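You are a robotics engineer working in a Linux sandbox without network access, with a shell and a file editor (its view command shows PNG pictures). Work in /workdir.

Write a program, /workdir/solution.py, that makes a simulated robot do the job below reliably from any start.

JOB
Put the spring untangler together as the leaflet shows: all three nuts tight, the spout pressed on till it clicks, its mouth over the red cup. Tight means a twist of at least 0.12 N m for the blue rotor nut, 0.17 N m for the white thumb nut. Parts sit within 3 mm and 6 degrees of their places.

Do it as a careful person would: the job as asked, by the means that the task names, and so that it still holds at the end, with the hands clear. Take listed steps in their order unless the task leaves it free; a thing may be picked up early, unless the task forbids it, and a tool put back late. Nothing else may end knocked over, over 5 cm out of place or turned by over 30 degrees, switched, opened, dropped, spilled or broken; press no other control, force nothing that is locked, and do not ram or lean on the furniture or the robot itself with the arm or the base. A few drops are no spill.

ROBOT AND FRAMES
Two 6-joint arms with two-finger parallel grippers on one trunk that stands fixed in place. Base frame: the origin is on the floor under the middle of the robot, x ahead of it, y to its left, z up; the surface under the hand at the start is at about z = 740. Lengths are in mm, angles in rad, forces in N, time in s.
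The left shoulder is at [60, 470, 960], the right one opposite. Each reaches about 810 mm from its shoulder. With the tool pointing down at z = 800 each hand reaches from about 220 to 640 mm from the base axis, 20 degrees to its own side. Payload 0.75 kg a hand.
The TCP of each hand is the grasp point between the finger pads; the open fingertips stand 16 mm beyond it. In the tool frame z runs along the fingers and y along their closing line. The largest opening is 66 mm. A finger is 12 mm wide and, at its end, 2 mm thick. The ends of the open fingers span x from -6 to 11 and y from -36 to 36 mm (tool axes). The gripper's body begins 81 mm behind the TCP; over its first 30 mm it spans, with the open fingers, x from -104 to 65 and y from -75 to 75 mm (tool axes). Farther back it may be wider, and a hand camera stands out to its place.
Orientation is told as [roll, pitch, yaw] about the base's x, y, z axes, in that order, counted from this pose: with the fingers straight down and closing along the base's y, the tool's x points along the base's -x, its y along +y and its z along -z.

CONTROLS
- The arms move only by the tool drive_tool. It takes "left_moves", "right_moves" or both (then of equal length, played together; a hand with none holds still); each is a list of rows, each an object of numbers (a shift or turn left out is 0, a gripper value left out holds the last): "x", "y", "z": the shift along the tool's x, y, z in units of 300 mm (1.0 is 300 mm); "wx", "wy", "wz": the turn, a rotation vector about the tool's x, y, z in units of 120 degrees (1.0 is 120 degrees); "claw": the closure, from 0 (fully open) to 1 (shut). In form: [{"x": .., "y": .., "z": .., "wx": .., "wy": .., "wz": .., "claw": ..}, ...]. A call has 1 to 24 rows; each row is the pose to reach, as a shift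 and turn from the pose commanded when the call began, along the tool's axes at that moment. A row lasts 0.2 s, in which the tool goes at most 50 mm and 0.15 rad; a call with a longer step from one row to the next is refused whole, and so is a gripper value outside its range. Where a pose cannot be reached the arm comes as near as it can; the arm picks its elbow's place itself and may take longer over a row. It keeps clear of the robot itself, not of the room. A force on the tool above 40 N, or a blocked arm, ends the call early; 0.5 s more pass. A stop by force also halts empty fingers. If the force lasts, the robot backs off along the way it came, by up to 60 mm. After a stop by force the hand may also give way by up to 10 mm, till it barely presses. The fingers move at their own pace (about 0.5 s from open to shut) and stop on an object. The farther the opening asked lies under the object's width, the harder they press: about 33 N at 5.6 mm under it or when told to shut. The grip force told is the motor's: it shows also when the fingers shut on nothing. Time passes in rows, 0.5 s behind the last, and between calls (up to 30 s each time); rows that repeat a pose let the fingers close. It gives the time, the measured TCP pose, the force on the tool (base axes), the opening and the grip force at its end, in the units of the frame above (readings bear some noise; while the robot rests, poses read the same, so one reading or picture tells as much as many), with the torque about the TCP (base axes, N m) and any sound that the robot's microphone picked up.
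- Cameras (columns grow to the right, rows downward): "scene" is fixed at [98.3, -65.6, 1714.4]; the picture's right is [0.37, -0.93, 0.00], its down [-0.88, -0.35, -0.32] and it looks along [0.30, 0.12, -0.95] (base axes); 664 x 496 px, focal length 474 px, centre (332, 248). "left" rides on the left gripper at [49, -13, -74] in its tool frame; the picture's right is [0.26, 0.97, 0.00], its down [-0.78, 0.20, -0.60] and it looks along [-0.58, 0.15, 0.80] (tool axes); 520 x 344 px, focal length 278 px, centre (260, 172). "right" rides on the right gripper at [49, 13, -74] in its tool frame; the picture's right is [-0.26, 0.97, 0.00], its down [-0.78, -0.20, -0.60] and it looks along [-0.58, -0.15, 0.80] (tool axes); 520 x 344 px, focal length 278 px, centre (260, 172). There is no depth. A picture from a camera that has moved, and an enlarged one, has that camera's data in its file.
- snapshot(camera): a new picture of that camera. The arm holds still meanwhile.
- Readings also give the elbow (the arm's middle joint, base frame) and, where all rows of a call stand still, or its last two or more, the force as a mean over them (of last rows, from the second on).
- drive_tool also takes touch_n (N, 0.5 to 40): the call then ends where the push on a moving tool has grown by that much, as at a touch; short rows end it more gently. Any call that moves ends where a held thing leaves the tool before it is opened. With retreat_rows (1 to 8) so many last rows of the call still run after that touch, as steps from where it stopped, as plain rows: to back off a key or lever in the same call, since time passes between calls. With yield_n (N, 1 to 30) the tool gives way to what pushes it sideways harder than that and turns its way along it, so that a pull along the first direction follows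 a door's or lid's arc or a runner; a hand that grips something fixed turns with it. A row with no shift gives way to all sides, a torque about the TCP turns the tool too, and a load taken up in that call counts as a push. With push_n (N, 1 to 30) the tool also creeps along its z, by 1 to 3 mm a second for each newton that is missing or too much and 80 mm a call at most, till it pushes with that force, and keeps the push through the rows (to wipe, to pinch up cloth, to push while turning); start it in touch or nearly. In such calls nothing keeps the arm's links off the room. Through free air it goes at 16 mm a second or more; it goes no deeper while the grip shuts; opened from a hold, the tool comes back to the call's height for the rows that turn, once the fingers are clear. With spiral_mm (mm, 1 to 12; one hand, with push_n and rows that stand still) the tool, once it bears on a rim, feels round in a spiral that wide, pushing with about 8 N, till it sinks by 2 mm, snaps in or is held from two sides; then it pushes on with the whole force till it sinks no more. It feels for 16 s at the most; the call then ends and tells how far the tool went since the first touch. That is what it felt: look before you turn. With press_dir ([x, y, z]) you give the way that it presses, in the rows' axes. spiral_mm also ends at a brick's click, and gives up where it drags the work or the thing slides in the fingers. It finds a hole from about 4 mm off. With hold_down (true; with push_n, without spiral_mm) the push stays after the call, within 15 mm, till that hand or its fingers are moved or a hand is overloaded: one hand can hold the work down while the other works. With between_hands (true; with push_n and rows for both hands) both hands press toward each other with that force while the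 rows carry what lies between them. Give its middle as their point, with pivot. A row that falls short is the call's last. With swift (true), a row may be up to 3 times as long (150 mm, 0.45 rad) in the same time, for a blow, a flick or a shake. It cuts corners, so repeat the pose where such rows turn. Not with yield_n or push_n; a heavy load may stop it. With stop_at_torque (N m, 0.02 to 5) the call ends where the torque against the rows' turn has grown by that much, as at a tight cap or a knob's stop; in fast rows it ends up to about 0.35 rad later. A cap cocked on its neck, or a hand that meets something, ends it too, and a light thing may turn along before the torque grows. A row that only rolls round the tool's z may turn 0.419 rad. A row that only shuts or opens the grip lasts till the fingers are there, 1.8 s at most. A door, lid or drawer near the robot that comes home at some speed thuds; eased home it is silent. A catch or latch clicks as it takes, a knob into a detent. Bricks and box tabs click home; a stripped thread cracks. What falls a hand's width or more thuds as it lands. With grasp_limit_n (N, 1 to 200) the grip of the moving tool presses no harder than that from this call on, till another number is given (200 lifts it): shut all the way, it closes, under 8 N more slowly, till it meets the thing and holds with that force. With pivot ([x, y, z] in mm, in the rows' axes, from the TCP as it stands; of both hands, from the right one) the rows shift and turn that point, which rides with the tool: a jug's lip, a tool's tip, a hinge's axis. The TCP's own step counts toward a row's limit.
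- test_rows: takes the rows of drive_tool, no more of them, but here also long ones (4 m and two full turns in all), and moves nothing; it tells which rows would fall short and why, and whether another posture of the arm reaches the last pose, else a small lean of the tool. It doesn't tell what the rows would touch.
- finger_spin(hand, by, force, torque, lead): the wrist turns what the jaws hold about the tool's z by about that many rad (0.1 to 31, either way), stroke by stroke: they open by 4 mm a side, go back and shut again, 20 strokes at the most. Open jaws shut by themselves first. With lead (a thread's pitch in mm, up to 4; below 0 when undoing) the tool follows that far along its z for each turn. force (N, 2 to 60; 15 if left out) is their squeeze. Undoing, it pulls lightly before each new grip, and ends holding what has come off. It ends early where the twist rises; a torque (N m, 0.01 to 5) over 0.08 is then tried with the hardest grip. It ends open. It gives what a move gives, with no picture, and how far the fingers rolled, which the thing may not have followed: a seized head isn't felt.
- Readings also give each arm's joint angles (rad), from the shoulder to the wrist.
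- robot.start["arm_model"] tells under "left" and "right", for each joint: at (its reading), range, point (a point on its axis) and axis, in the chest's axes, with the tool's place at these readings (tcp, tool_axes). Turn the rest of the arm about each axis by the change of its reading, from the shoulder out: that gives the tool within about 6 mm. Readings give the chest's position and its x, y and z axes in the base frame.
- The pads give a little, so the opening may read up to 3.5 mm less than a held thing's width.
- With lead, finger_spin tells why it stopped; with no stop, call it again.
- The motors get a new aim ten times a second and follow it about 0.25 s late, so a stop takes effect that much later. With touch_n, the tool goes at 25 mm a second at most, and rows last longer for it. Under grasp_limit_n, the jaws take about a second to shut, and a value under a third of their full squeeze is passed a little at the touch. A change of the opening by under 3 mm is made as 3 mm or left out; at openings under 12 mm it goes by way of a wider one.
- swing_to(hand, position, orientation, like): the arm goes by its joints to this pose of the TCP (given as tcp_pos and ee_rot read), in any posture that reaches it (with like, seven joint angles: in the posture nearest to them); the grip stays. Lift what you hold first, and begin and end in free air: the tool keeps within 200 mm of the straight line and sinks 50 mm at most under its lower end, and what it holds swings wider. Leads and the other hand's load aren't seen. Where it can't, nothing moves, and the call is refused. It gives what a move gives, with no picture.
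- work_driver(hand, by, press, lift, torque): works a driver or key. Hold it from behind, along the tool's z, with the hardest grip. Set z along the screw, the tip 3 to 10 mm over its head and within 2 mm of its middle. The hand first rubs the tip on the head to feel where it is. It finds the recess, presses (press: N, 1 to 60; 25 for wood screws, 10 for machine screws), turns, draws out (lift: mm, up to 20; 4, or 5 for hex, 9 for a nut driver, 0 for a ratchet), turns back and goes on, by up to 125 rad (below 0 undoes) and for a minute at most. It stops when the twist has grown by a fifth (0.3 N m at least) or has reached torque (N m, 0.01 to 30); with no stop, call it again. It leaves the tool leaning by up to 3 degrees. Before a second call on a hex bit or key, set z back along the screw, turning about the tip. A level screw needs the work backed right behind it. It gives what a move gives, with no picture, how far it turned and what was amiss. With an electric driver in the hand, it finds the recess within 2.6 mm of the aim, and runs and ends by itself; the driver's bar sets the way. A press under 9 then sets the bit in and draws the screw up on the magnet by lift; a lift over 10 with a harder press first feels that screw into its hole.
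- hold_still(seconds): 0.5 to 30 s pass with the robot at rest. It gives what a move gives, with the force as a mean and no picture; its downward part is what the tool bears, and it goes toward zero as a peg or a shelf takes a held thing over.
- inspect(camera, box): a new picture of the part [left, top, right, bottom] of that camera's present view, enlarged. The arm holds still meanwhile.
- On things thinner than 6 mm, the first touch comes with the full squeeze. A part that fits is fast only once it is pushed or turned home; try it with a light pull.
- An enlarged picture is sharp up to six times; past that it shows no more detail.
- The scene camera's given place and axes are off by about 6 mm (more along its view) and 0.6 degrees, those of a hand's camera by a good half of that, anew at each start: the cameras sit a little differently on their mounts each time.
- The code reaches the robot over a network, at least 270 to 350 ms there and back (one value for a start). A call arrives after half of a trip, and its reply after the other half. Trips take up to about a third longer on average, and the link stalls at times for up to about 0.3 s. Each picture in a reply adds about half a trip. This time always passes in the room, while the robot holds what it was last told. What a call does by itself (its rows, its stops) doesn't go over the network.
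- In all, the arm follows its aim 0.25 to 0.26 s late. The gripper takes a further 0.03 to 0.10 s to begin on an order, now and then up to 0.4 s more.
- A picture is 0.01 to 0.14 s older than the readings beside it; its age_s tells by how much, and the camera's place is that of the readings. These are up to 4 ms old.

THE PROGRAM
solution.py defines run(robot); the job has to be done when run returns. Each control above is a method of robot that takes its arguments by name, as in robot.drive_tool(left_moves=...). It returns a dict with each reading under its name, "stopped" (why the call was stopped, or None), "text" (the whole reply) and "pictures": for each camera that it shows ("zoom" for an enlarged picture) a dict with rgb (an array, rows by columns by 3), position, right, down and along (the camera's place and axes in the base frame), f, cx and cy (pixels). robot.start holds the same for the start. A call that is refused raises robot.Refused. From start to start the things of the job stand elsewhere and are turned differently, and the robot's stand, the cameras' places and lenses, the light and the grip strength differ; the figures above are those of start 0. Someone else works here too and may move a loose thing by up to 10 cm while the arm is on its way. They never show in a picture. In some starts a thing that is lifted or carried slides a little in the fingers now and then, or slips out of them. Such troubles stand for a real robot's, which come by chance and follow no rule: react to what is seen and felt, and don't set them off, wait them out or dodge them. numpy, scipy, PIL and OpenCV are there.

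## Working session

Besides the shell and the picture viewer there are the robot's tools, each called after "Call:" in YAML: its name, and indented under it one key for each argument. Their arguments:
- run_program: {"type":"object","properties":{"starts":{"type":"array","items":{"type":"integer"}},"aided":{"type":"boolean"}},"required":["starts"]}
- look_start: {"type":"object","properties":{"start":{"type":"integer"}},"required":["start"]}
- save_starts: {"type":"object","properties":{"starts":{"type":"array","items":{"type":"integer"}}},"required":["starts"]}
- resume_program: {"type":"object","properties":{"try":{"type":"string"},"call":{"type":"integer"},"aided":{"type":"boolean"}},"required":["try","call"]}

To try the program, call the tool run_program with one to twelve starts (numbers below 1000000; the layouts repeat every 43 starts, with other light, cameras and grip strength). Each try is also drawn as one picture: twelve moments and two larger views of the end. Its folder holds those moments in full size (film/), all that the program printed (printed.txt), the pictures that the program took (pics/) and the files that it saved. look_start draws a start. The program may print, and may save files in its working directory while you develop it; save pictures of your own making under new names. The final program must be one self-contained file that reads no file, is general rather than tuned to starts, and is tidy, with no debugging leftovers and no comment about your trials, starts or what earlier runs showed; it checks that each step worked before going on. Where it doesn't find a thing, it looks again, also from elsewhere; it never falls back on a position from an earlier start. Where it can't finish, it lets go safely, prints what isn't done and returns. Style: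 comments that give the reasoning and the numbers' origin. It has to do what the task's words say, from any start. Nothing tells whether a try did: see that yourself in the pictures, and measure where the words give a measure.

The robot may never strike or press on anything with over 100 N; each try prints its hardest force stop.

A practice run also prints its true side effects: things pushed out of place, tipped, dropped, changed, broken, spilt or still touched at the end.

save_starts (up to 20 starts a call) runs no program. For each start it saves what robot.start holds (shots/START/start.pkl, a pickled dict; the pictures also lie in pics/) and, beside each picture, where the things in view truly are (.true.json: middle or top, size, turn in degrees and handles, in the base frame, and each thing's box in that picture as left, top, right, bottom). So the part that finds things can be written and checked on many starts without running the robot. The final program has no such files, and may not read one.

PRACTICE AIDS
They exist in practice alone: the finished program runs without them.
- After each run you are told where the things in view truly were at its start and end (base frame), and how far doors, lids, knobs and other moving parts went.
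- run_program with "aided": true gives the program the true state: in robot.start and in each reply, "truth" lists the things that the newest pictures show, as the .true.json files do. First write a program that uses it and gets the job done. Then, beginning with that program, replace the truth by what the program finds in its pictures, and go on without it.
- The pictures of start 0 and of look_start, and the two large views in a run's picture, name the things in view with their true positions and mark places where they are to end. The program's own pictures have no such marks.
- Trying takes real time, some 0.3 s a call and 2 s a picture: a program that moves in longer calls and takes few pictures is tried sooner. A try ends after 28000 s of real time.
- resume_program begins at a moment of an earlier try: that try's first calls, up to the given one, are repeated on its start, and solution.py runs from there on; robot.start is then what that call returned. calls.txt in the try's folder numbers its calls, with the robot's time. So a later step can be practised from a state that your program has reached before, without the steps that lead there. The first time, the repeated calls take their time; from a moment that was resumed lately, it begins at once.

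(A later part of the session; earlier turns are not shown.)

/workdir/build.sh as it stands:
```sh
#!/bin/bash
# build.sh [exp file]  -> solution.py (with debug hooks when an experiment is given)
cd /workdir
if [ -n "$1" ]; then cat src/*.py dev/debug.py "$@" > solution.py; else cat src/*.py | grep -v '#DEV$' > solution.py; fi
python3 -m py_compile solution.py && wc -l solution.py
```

```bash
cd /workdir; cat src/60_bench.py
```

```text
# ------------------------------------------------------------------------- moving and looking

PARKED = {hand: pose((250, -400 * MIRROR[hand], 1100), DOWN) for hand in HANDS}
# The table within the arms' reach, in cells that one enlarged picture shows sharply enough.
CELLS = [np.array([(x + dx, y + dy, TABLE) for dx, dy in product((0, 160), (0, 190))])
         for x, y in product(range(190, 660, 160), range(-370, 380, 190))]
TOWER = skin("base")[skin("base")[:, 2] > 14]         # all of the base but its plate
LOOKOUTS = [np.array([x, y, TABLE]) for y, x in product((30, 240, -200), (530, 320))]


def log(*words):
    print(*words, flush=True)


class Bench:
    """What is known of the table, how the arms move over it, and how things are found on it."""

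    def __init__(self, robot):
        self.rig = Rig(robot)
        self.arms = self.rig.arms
        self.base, self.board, self.parts = Part("base"), Part("board"), make_parts()
        self.clutter = Clutter()
        self.clutter.carve(self.rig.lenses["scene"])
        self.course = []                              # poses that the base is about to go through
        self.mirages = []                             # where a close look didn't find a part
        self.shunned = []                             # points where nothing is to be set down
        self.doubts = set()                           # to be told at the end
        self.rng, self.calibrated = np.random.default_rng(0), False

    # What stands where.

    def holder(self, part):
        return next((a for a in self.arms.values() if a.holding and a.holding[0] is part), None)

    def other(self, arm):
        return next(a for a in self.arms.values() if a is not arm)

    def watcher(self, point):
        """The arm that is to look at a point: the nearer one, unless its view is blocked."""
        return min(self.arms.values(),
                   key=lambda arm: (bool(arm.holding), norm(point - SHOULDER[arm.hand])))

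    def loose(self):
        return [p for p in self.parts if not p.fitted and p.T is not None and not self.holder(p)]

    def body(self, part):
        """A part's shape; for the base, together with all that has been fitted to it."""
        return alone(part.name) + [(p.shape, raised(p.place, p.height)) for p in self.parts
                                   if p.fitted and part is self.base]

    def things(self, without=()):
        """(part, pose) of all that has a model and isn't in a hand."""
        things = [(p, p.T) for p in (self.base, self.board, *self.loose()) if p.T is not None]
        if self.base not in without:
            things += [(p, self.base.T @ raised(p.place, p.height)) for p in self.parts if p.fitted]
        return [(p, T) for p, T in things if p not in without]

    def room(self, without=(), extra=()):
        return Room(self.clutter.points(), PLATFORM, *extra,
                    *(apply(T, skin(p.name)) for p, T in self.things(without)))

    def site(self):
        """Where the base is going to stand."""
        return self.course[-1] if self.course else self.base.T

    def later_room(self, part, without=(), extra=()):
        """The room as it will be when this part's turn comes."""
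        turns = [k for k, p in enumerate(self.parts) if p.name == part.name]
        built = [apply(self.site() @ p.place, skin(p.name)) for p in self.parts[:turns[-1]]]
        built.append(smeared(apply(self.site(), skin("base")), 8 * bool(self.course)))
        return self.room([part, self.base, *self.parts[:turns[0]], *without], [*built, *extra])

    def load(self, arm):
        """The gripper's points and those of what it holds."""
        cloud = gripper(round(arm.opening))
        if arm.holding:
            part, H = arm.holding
            points = apply(H, skin(part.name)[::5])
            cloud = np.vstack([cloud, np.c_[points, np.ones(len(points))]])
        return cloud

    def outline(self, arm):
        return apply(arm.tool(), self.load(arm)[:, :3])

    # Moving.

    def checked(self, arm, reply):
        if arm.holding:
            self.feel_held(arm, "left the tool" in (reply["stopped"] or ""))
        if reply["stopped"]:
            raise Trouble(f"the {arm.hand} arm was stopped: {reply['stopped']}")

    def feel_held(self, arm, gone=False):
        """The fingers close up when a thing leaves them."""
        part = arm.holding[0]
        if gone or arm.opening < max(0.3, 0.5 * part.hold.width - 2):
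            arm.holding, part.T = None, None
            part.astray = norm((arm.tool() - self.base.T)[:2, 3]) < 150
            arm.open_to(part.hold.opening, grasp_limit_n=200)
            raise Trouble(f"the {part.name} has slipped out of the fingers")

    def travel(self, arm, T):
        other, parking = self.other(arm), T is PARKED[arm.hand]
        if not parking and not other.holding:
            self.park(other)
        goal = arm.joints(T)
        if goal is None:
            raise Trouble(f"the {arm.hand} arm can't reach there")
        room = self.room(extra=[self.outline(other)])
        path, short = route(arm, goal, room, self.load(arm))
        if short > 1 and not parking:
            raise Trouble(f"the {arm.hand} arm has no clear way")
        speed = 14.0 if short > 0.7 else 26.0 if arm.holding else 36.0
        self.checked(arm, arm.follow(path, speed))
        arm.correct_aim(path)

    def park(self, arm):
        if norm(gap(arm.tool(), PARKED[arm.hand])[:3]) > 60:
            self.travel(arm, PARKED[arm.hand])

    def slide(self, arm, T, speed=12.0):
        self.checked(arm, arm.slide(T, speed))

    def lower(self, arm, T):
        """Goes down to T in short stages, or until the hand stops following.

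        The joints are soft, so an aim a few mm beyond a contact presses with a few newtons.
        """
        stalls = 0
        for _ in range(14):
            left = (arm.tool() - T)[2, 3]
            if left < 0.5 or stalls == 2:
                break
            self.slide(arm, raised(T, left - min(7.0, left + 2) - 2 * stalls), speed=3.0)
            stalls = stalls + 1 if left - (arm.tool() - T)[2, 3] < 0.8 else 0

    def viewpoints(self, arm, target, count):
        """Postures high over the table from which the target shows just beyond the fingers."""
        mount, room, found = camera_mount(arm.hand), self.room(), []
        ray = mount[:3, :3] @ unit((0, -0.22, 1))
        for _ in range(20000):
            eye = self.rng.uniform((240, -330, 1030), (560, 330, 1160))
            R, sight = rz(self.rng.uniform(-PI, PI)) @ DOWN, unit(target - eye)
            R = turn(unit(np.cross(R @ ray, sight)) * np.arccos(R @ ray @ sight)) @ R
            T = pose(eye - R @ mount[:3, 3], R)
            cost, q = strain(arm, T)
            if cost < 6 and T[2, 3] > 970 and room.clearance(T, self.load(arm), 45) > 40:
                found.append(q)
                if len(found) == count:
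                    return np.array(found)
        raise Trouble(f"the {arm.hand} arm has nowhere to look from")

    def look_from_above(self, arm, target):
        """Each time from a new place: the nearest to the target of a few."""
        tools = [arm.tool(q) for q in self.viewpoints(arm, target, 4)]
        self.travel(arm, min(tools, key=lambda T: norm(T[:3, 3] - target)))

    # Looking at a thing that is believed to be somewhere.

    def close_view(self, camera, part, T, cov, margin, earlier=()):
        """A new close-up, and the part fitted to it and to any earlier ones."""
        picture = self.rig.close_up(camera, apply(T, skin(part.name)[::20]), margin)
        if picture is None:
            return None, Fit(T)
        others = [(p.shape, A) for p, A in self.things([part]) if norm((A - T)[:3, 3]) < 200]
        for arm in self.arms.values():
            if arm.holding and arm.holding[0] is not part:
                others.append((arm.holding[0].shape, arm.tool() @ arm.holding[1]))
            if arm.holding and arm.hand != camera:
                others.append((fingers_shape(round(arm.opening)), arm.tool()))
        # The rotor's disc fits at any turn, so its blades are tried all round.
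        turns = ROUND[:6] if part.name == "rotor" and part in self.loose() else ROUND[:1]
        fits = [(T @ S, fit([picture, *earlier], self.body(part), T @ S, cov, others))
                for S in turns]
        T, found = max(fits, key=lambda tried: tried[1].edges + 0.02 * (tried is fits[0]))
        if not earlier:
            found.T = tempered(part.name, found, T, cov, picture.pose[:3, 3])
        return picture, found

    def update(self, arm, part, shift):
        """Brings a loose part's pose up to date; tells whether it showed."""
        # A propped spout is tilted far, and its fit takes several rounds to get there.
        rounds, good = (4, 0.65) if part.name == "spout" else (2, 0.0)
        cov, margin, best = resting(part, part.T, shift), 6 + 2 * shift, 0.0
        for _ in range(rounds):
            found = self.close_view(arm.hand, part, part.T, cov, margin)[1]
            if convincing(part.name, found) and found.edges > best:
                part.T, best = levelled(part.name, found.T), found.edges
            if best > good:
                break
            cov, margin = resting(part, part.T, 9, height=7, tilt=5), 30
        return best > 0

    def look_at(self, arm, part, shift):
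        if part is self.base:
            self.check_base(arm, shift)
        elif not self.update(arm, part, shift):
            self.doubt_place(part)
            raise Trouble(f"the {part.name} isn't where it was")

    def doubt_place(self, part):
        """The part has to be found anew, and near here only a hand's camera will be believed."""
        self.mirages.append((part.name, middle_of(part.name, part.T)))
        part.T = None

    def look_at_base(self, arm, shift):
        """Fits the base to new pictures until it holds still; tells whether it showed."""
        for _ in range(5):
            before, cov = self.base.T, spread([shift, shift, 0.2], [0.1, 0.1, 0.7 * shift])
            found = self.close_view(arm.hand, self.base, before, cov, 3 * shift)[1]
            if found.edges < 0.48 or found.count < 60:
                return False
            # It stands level on the table, and what counts is where its upper end is.
            self.base.T = flat(*apply(found.T, 90 * UP)[:2], yaw_of(found.T), before[2, 3])
            moved = norm(gap(before, self.base.T) * (1, 1, 0, 0, 0, 80))
            if max(shift, moved) < 2:
                break
            shift = max(min(shift, moved / 2), 0.8)
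        return True

    def check_base(self, arm, shift):
        """Brings the base's pose up to date; if it doesn't show from here, the hand goes up."""
        if not self.look_at_base(arm, shift):
            self.find_base(arm)

    def find_base(self, arm):
        """From above all of the base shows, so that a wrong match is told from the right one."""
        if arm.holding:                               # that would block the view
            self.park(arm)
            arm = self.other(arm)
        for k in range(5):
            if k == 2 and self.search([self.base]):
                break
            self.look_from_above(arm, apply(self.base.T, (34, 0, 90)))
            if self.look_at_base(arm, 9.0):
                return
        raise Trouble("the base is nowhere to be seen")

    def measure_held(self, arm, camera=None):
        """Finds how the part really lies in the fingers; tells whether it showed."""
        self.feel_held(arm)
        part, H = arm.holding
        T, pads = arm.tool() @ H, arm.tool() @ pose((PAD_X, 0, 10))
        # It can slide and turn between the pads far more than across them.
        for shift, degrees in (((1.2, 0.5, 1.2), (2, 3, 2)), ((4, 1, 4), (5, 14, 6))):
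            cov = spinless(part, seen_from(pads, T, shift, degrees))
            picture, found = self.close_view(camera or arm.hand, part, T, cov, 8 + 3 * shift[0])
            if found.count >= 20 and found.edges > 0.45:
                arm.holding = part, inv(arm.tool(None if camera else picture.q)) @ found.T
                return True
        return False

    # Searching the table.

    def grounded(self, part, T, eye):
        """One view tells little of distance: T is moved along the line of sight until the thing
        rests on the table, the peg board or the base's plate."""
        if perched(part.name, T):
            return T
        points = apply(T, skin(part.name))
        floor = np.full(len(points), TABLE)
        for slab, top in ((self.board, 12), (self.base, 10)):
            if slab.T is not None and part in self.parts:
                normals, limits, _ = slab.shape.blocks[0]
                below = apply(inv(slab.T), points) * (1, 1, 0) + 5 * UP
                floor[(below @ normals.T < limits - 3).all(1)] = TABLE + top
        ray = eye - middle_of(part.name, T)
        return pose(ray / ray[2] * (floor - points[:, 2]).max()) @ T

    def identify(self, camera, part, guesses):
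        """Tries the best guesses for each resting attitude on close-ups; the winner or None."""
        name, size, tried, best = part.name, size_of(part.name), [], (0.72, None)
        alike = Room(*(apply(T, skin(p.name)) for p, T in self.things([part])
                       if colour_of(p.name) == colour_of(name) and p in self.parts))
        beside = Room(*(apply(p.T, skin(p.name)) for p in self.loose() if p is not part)).points
        # From afar, the same thing would be mistaken for the part again.
        wrong = [at for kind, at in self.mirages if kind == name and camera == "scene"]
        guesses = [guess for guess in guesses
                   if all(norm(middle_of(name, guess[2]) - at) > 9 + 0.4 * size for at in wrong)]
        guesses.sort(key=lambda guess: -guess[0])
        for merit, rest, T in guesses:
            middle, near = middle_of(name, T), [at for k, at in tried if k == rest]
            if (merit < (0.55 if rest else 0.4) * guesses[0][0] or len(near) == (2 if rest else 4)
                    or any(norm(middle - at) < size for at in near)
                    or alike.tree.query(middle)[0] < 8.5):
                continue
            tried.append((rest, middle))
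            T = self.grounded(part, T, self.rig.camera_pose(camera)[:3, 3])
            cov = resting(part, T, 2 + 0.06 * size, *((8, 14) if name == "spout" else (3, 1)))
            picture, found = self.close_view(camera, part, T, cov, 14)
            if name == "spout":                       # its outline changes as it tilts
                picture, found = self.close_view(camera, part, found.T, 0.4 * cov, 14)
            if convincing(name, found):
                # Upside down, a thing shows only some of the same edges, and those fit as well.
                # So does the rim of some larger thing, on one side, and any straight edge fits the
                # circles of a thing on its side. A mere glimpse fits anything.
                on_side = name not in SAME and abs(found.T[2, 2]) < 0.3
                merit = (found.merit + 0.12 * (rest <= 0)
                         - (3 if on_side else 1.5) * max(0.45 - found.all_round, 0)
                         - 0.6 * spill(picture, name, found.T, beside)
                         - 0.3 * ramp(found.count, 70, 20))
                if merit > best[0]:
                    best = merit, self.grounded(part, levelled(name, found.T), picture.pose[:3, 3])
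        return best[1]

    def search_on_top(self, part):
        """Looks for a dropped part on the untangler: about its own place, or lying on top."""
        place = self.base.T @ part.place
        level = LID_TOP if part.name == "cup" else part.place[2, 3]
        cell = apply(self.base.T, level * UP) + [*product((-35, 35), (-35, 35), [0])]
        arm = self.watcher(place[:3, 3])
        self.look_from_above(arm, place[:3, 3])
        picture = self.rig.close_up(arm.hand, cell, 50)
        guesses = scan(picture, part.name, self.body(part), cell) if picture else []
        guesses.append((max([0.3] + [merit for merit, *_ in guesses]), -1,
                        raised(place, min(part.entry / 2, 6))))
        part.T = self.identify(arm.hand, part, guesses)

    def search(self, parts):
        """Looks for things all over the table, with the scene camera and then with the hands'
        from one place after another. Returns those that it doesn't find."""
        # What may lie on top of others, or carry them, comes first.
        missing = sorted(parts, key=lambda part: part.name not in ("base", "board", "spout"))
        for target in [None, *LOOKOUTS]:
            if not missing:
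                break
            if target is None:
                camera, cells = "scene", CELLS
                for arm in self.arms.values():
                    self.park(arm)
            else:
                arm = self.watcher(target)
                camera, cells = arm.hand, [c for c in CELLS if norm(c.mean(0) - target) < 240]
                self.look_from_above(arm, target)
                arm.open_to(WIDEST)
            guesses = {part.name: [] for part in missing}
            # The base's round tower would pass for the faint drum.
            tower = () if self.base in missing else apply(self.base.T, TOWER)
            for cell in cells:
                picture = self.rig.close_up(camera, np.vstack([cell, cell + 50 * UP]), 30)
                if picture is not None:
                    self.clutter.carve(picture)
                    for name, part in {part.name: part for part in missing}.items():
                        guesses[name] += scan(picture, name, self.body(part), cell, tower)
            for part in missing[:]:
                T = self.identify(camera, part, guesses[part.name])
                # From afar, a cup or a nut looks much the same either way up.
                if T is not None and (camera != "scene" or T[2, 2] > -0.9):
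                    part.T = T
                    self.clutter.explain(apply(T, skin(part.name)))
                    missing.remove(part)
        return missing

    # Calibration.

    def base_view(self, picture, shift, degrees):
        """The base as a camera that may be this far off shows it, first wide, then enlarged."""
        B = self.base.T
        cov = seen_from(picture.pose, B, shift, degrees) + spread((10, 10, 3), (0.5, 0.5, 2))
        found = fit([picture], alone("base"), B, cov)
        picture.cache.clear()
        if found.edges > 0.45:
            picture = self.rig.close_up(picture.camera, apply(found.T, skin("base")[::50]), 10)
            found = fit([picture], alone("base"), found.T,
                        np.linalg.inv(0.1 * found.information + np.linalg.inv(cov)))
            picture.cache.clear()
            if found.edges > 0.58:
                return [(picture, inv(picture.pose) @ found.T, found.information)]
        return []

    def finger_view(self, arm, picture):
        tool, blinds, picture.blinds = arm.tool(picture.q), picture.blinds, []
        found = fit([picture], [(fingers_shape(picture.opening), np.eye(4))], tool,
                    seen_from(picture.pose, tool, 4, 0.3) + spread(0.01, 0.01))
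        picture.blinds = blinds
        return [(picture, inv(picture.pose) @ found.T, found.information)] * (found.edges > 0.85)

    def calibrate(self):
        """Each hand camera looks at the base from eight sides, and at its own fingers."""
        if self.search([self.base]):
            raise Trouble("the base is nowhere to be seen")
        scene_views, base_views, finger_views, wide = [], [], [], []
        for arm in self.arms.values():
            postures = self.viewpoints(arm, apply(self.base.T, (34, 0, 70)), 120)
            scaled, chosen, views = postures / postures.std(0), [0], []
            while len(chosen) < 8:                    # as unlike as can be
                apart = np.linalg.norm(scaled[:, None] - scaled[chosen], axis=2).min(1)
                chosen.append(apart.argmax())
            for k, q in enumerate(sorted(postures[chosen], key=lambda q: q[5])):
                # An arm may be in the scene camera's way, so it tries until it has a good view.
                scene_views = scene_views or self.base_view(self.rig.snapshot("scene"), 6, 0.6)
                self.travel(arm, arm.tool(q))
                arm.open_to((WIDEST, 48)[k % 2])
                wide.append(self.rig.snapshot(arm.hand))
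                finger_views += self.finger_view(arm, wide[-1])
                views += self.base_view(wide[-1], 8, 2.5)
            if len(views) < 6:
                raise Trouble(f"the {arm.hand} camera doesn't make out the base")
            base_views += views
        self.base.T, misses = self.rig.calibrate(scene_views + base_views, finger_views,
                                                 self.base.T)
        log(f"calibrated on {len(scene_views)} + {len(base_views)} + {len(finger_views)} views, "
            f"which miss by {np.median(misses):.1f} to {misses.max():.1f} standard deviations")
        if np.quantile(misses, 0.8) > 6:
            raise Trouble("the views of the base disagree")
        self.clutter, self.calibrated = Clutter(), True
        for picture in wide:
            self.rig.place(picture)
            self.clutter.carve(picture)
            picture.cache.clear()
        self.clutter.carve(self.rig.snapshot("scene"))
        self.clutter.explain(apply(self.base.T, skin("base")))
```

```bash
cd /workdir; ./build.sh; awk 'length>100' solution.py; grep -n "DEV\|open(\|truth\|pickle\|start0\|import " solution.py; python3 -m pyflakes solution.py 2>/dev/null | head; cp solution.py /tmp/solution_clean_051.py; cat src/10_geom.py | sed -n 1,60p
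```

```text
2954 solution.py
10:from copy import copy
11:from functools import lru_cache
12:from itertools import combinations, product
14:import cv2
15:import numpy as np
16:from scipy import ndimage
17:from scipy.optimize import least_squares
18:from scipy.spatial import ConvexHull, cKDTree
19:from scipy.spatial.transform import Rotation
"""Puts the spring untangler together with two soft, inexact arms.

Order, from the leaflet: base, rotor, blue nut, drum, lid, two white nuts, cup, spout, funnel.

The arms' readings are off by degrees and their joints stick, so every part has a measured edge
model that is fitted to the pictures: on the table to grasp it, in the fingers to know how it is
held, and on the base to know where the hand truly is. Lengths are in mm, angles in rad, and a
pose is a 4 x 4 matrix.
"""
from copy import copy
from functools import lru_cache
from itertools import combinations, product

import cv2
import numpy as np
from scipy import ndimage
from scipy.optimize import least_squares
from scipy.spatial import ConvexHull, cKDTree
from scipy.spatial.transform import Rotation

PI, DEG = np.pi, np.pi / 180
UP = np.array([0.0, 0.0, 1.0])
TABLE = 740.0
HANDS = ("left", "right")


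class Trouble(Exception):
    """A step can't be carried out as things stand."""


# --------------------------------------------------------------------------------------- poses

def turn(vector):
    return Rotation.from_rotvec(vector).as_matrix()


def turn_of(R):
    return Rotation.from_matrix(R[:3, :3]).as_rotvec()


def rx(a):
    c, s = np.cos(a), np.sin(a)
    return np.array([[1, 0, 0], [0, c, -s], [0, s, c]])


def ry(a):
    c, s = np.cos(a), np.sin(a)
    return np.array([[c, 0, s], [0, 1, 0], [-s, 0, c]])


def rz(a):
    c, s = np.cos(a), np.sin(a)
    return np.array([[c, -s, 0], [s, c, 0], [0, 0, 1]])


def pose(p=(0, 0, 0), R=None):
    T = np.eye(4)
    T[:3, 3] = p
    if R is not None:
        T[:3, :3] = R
```

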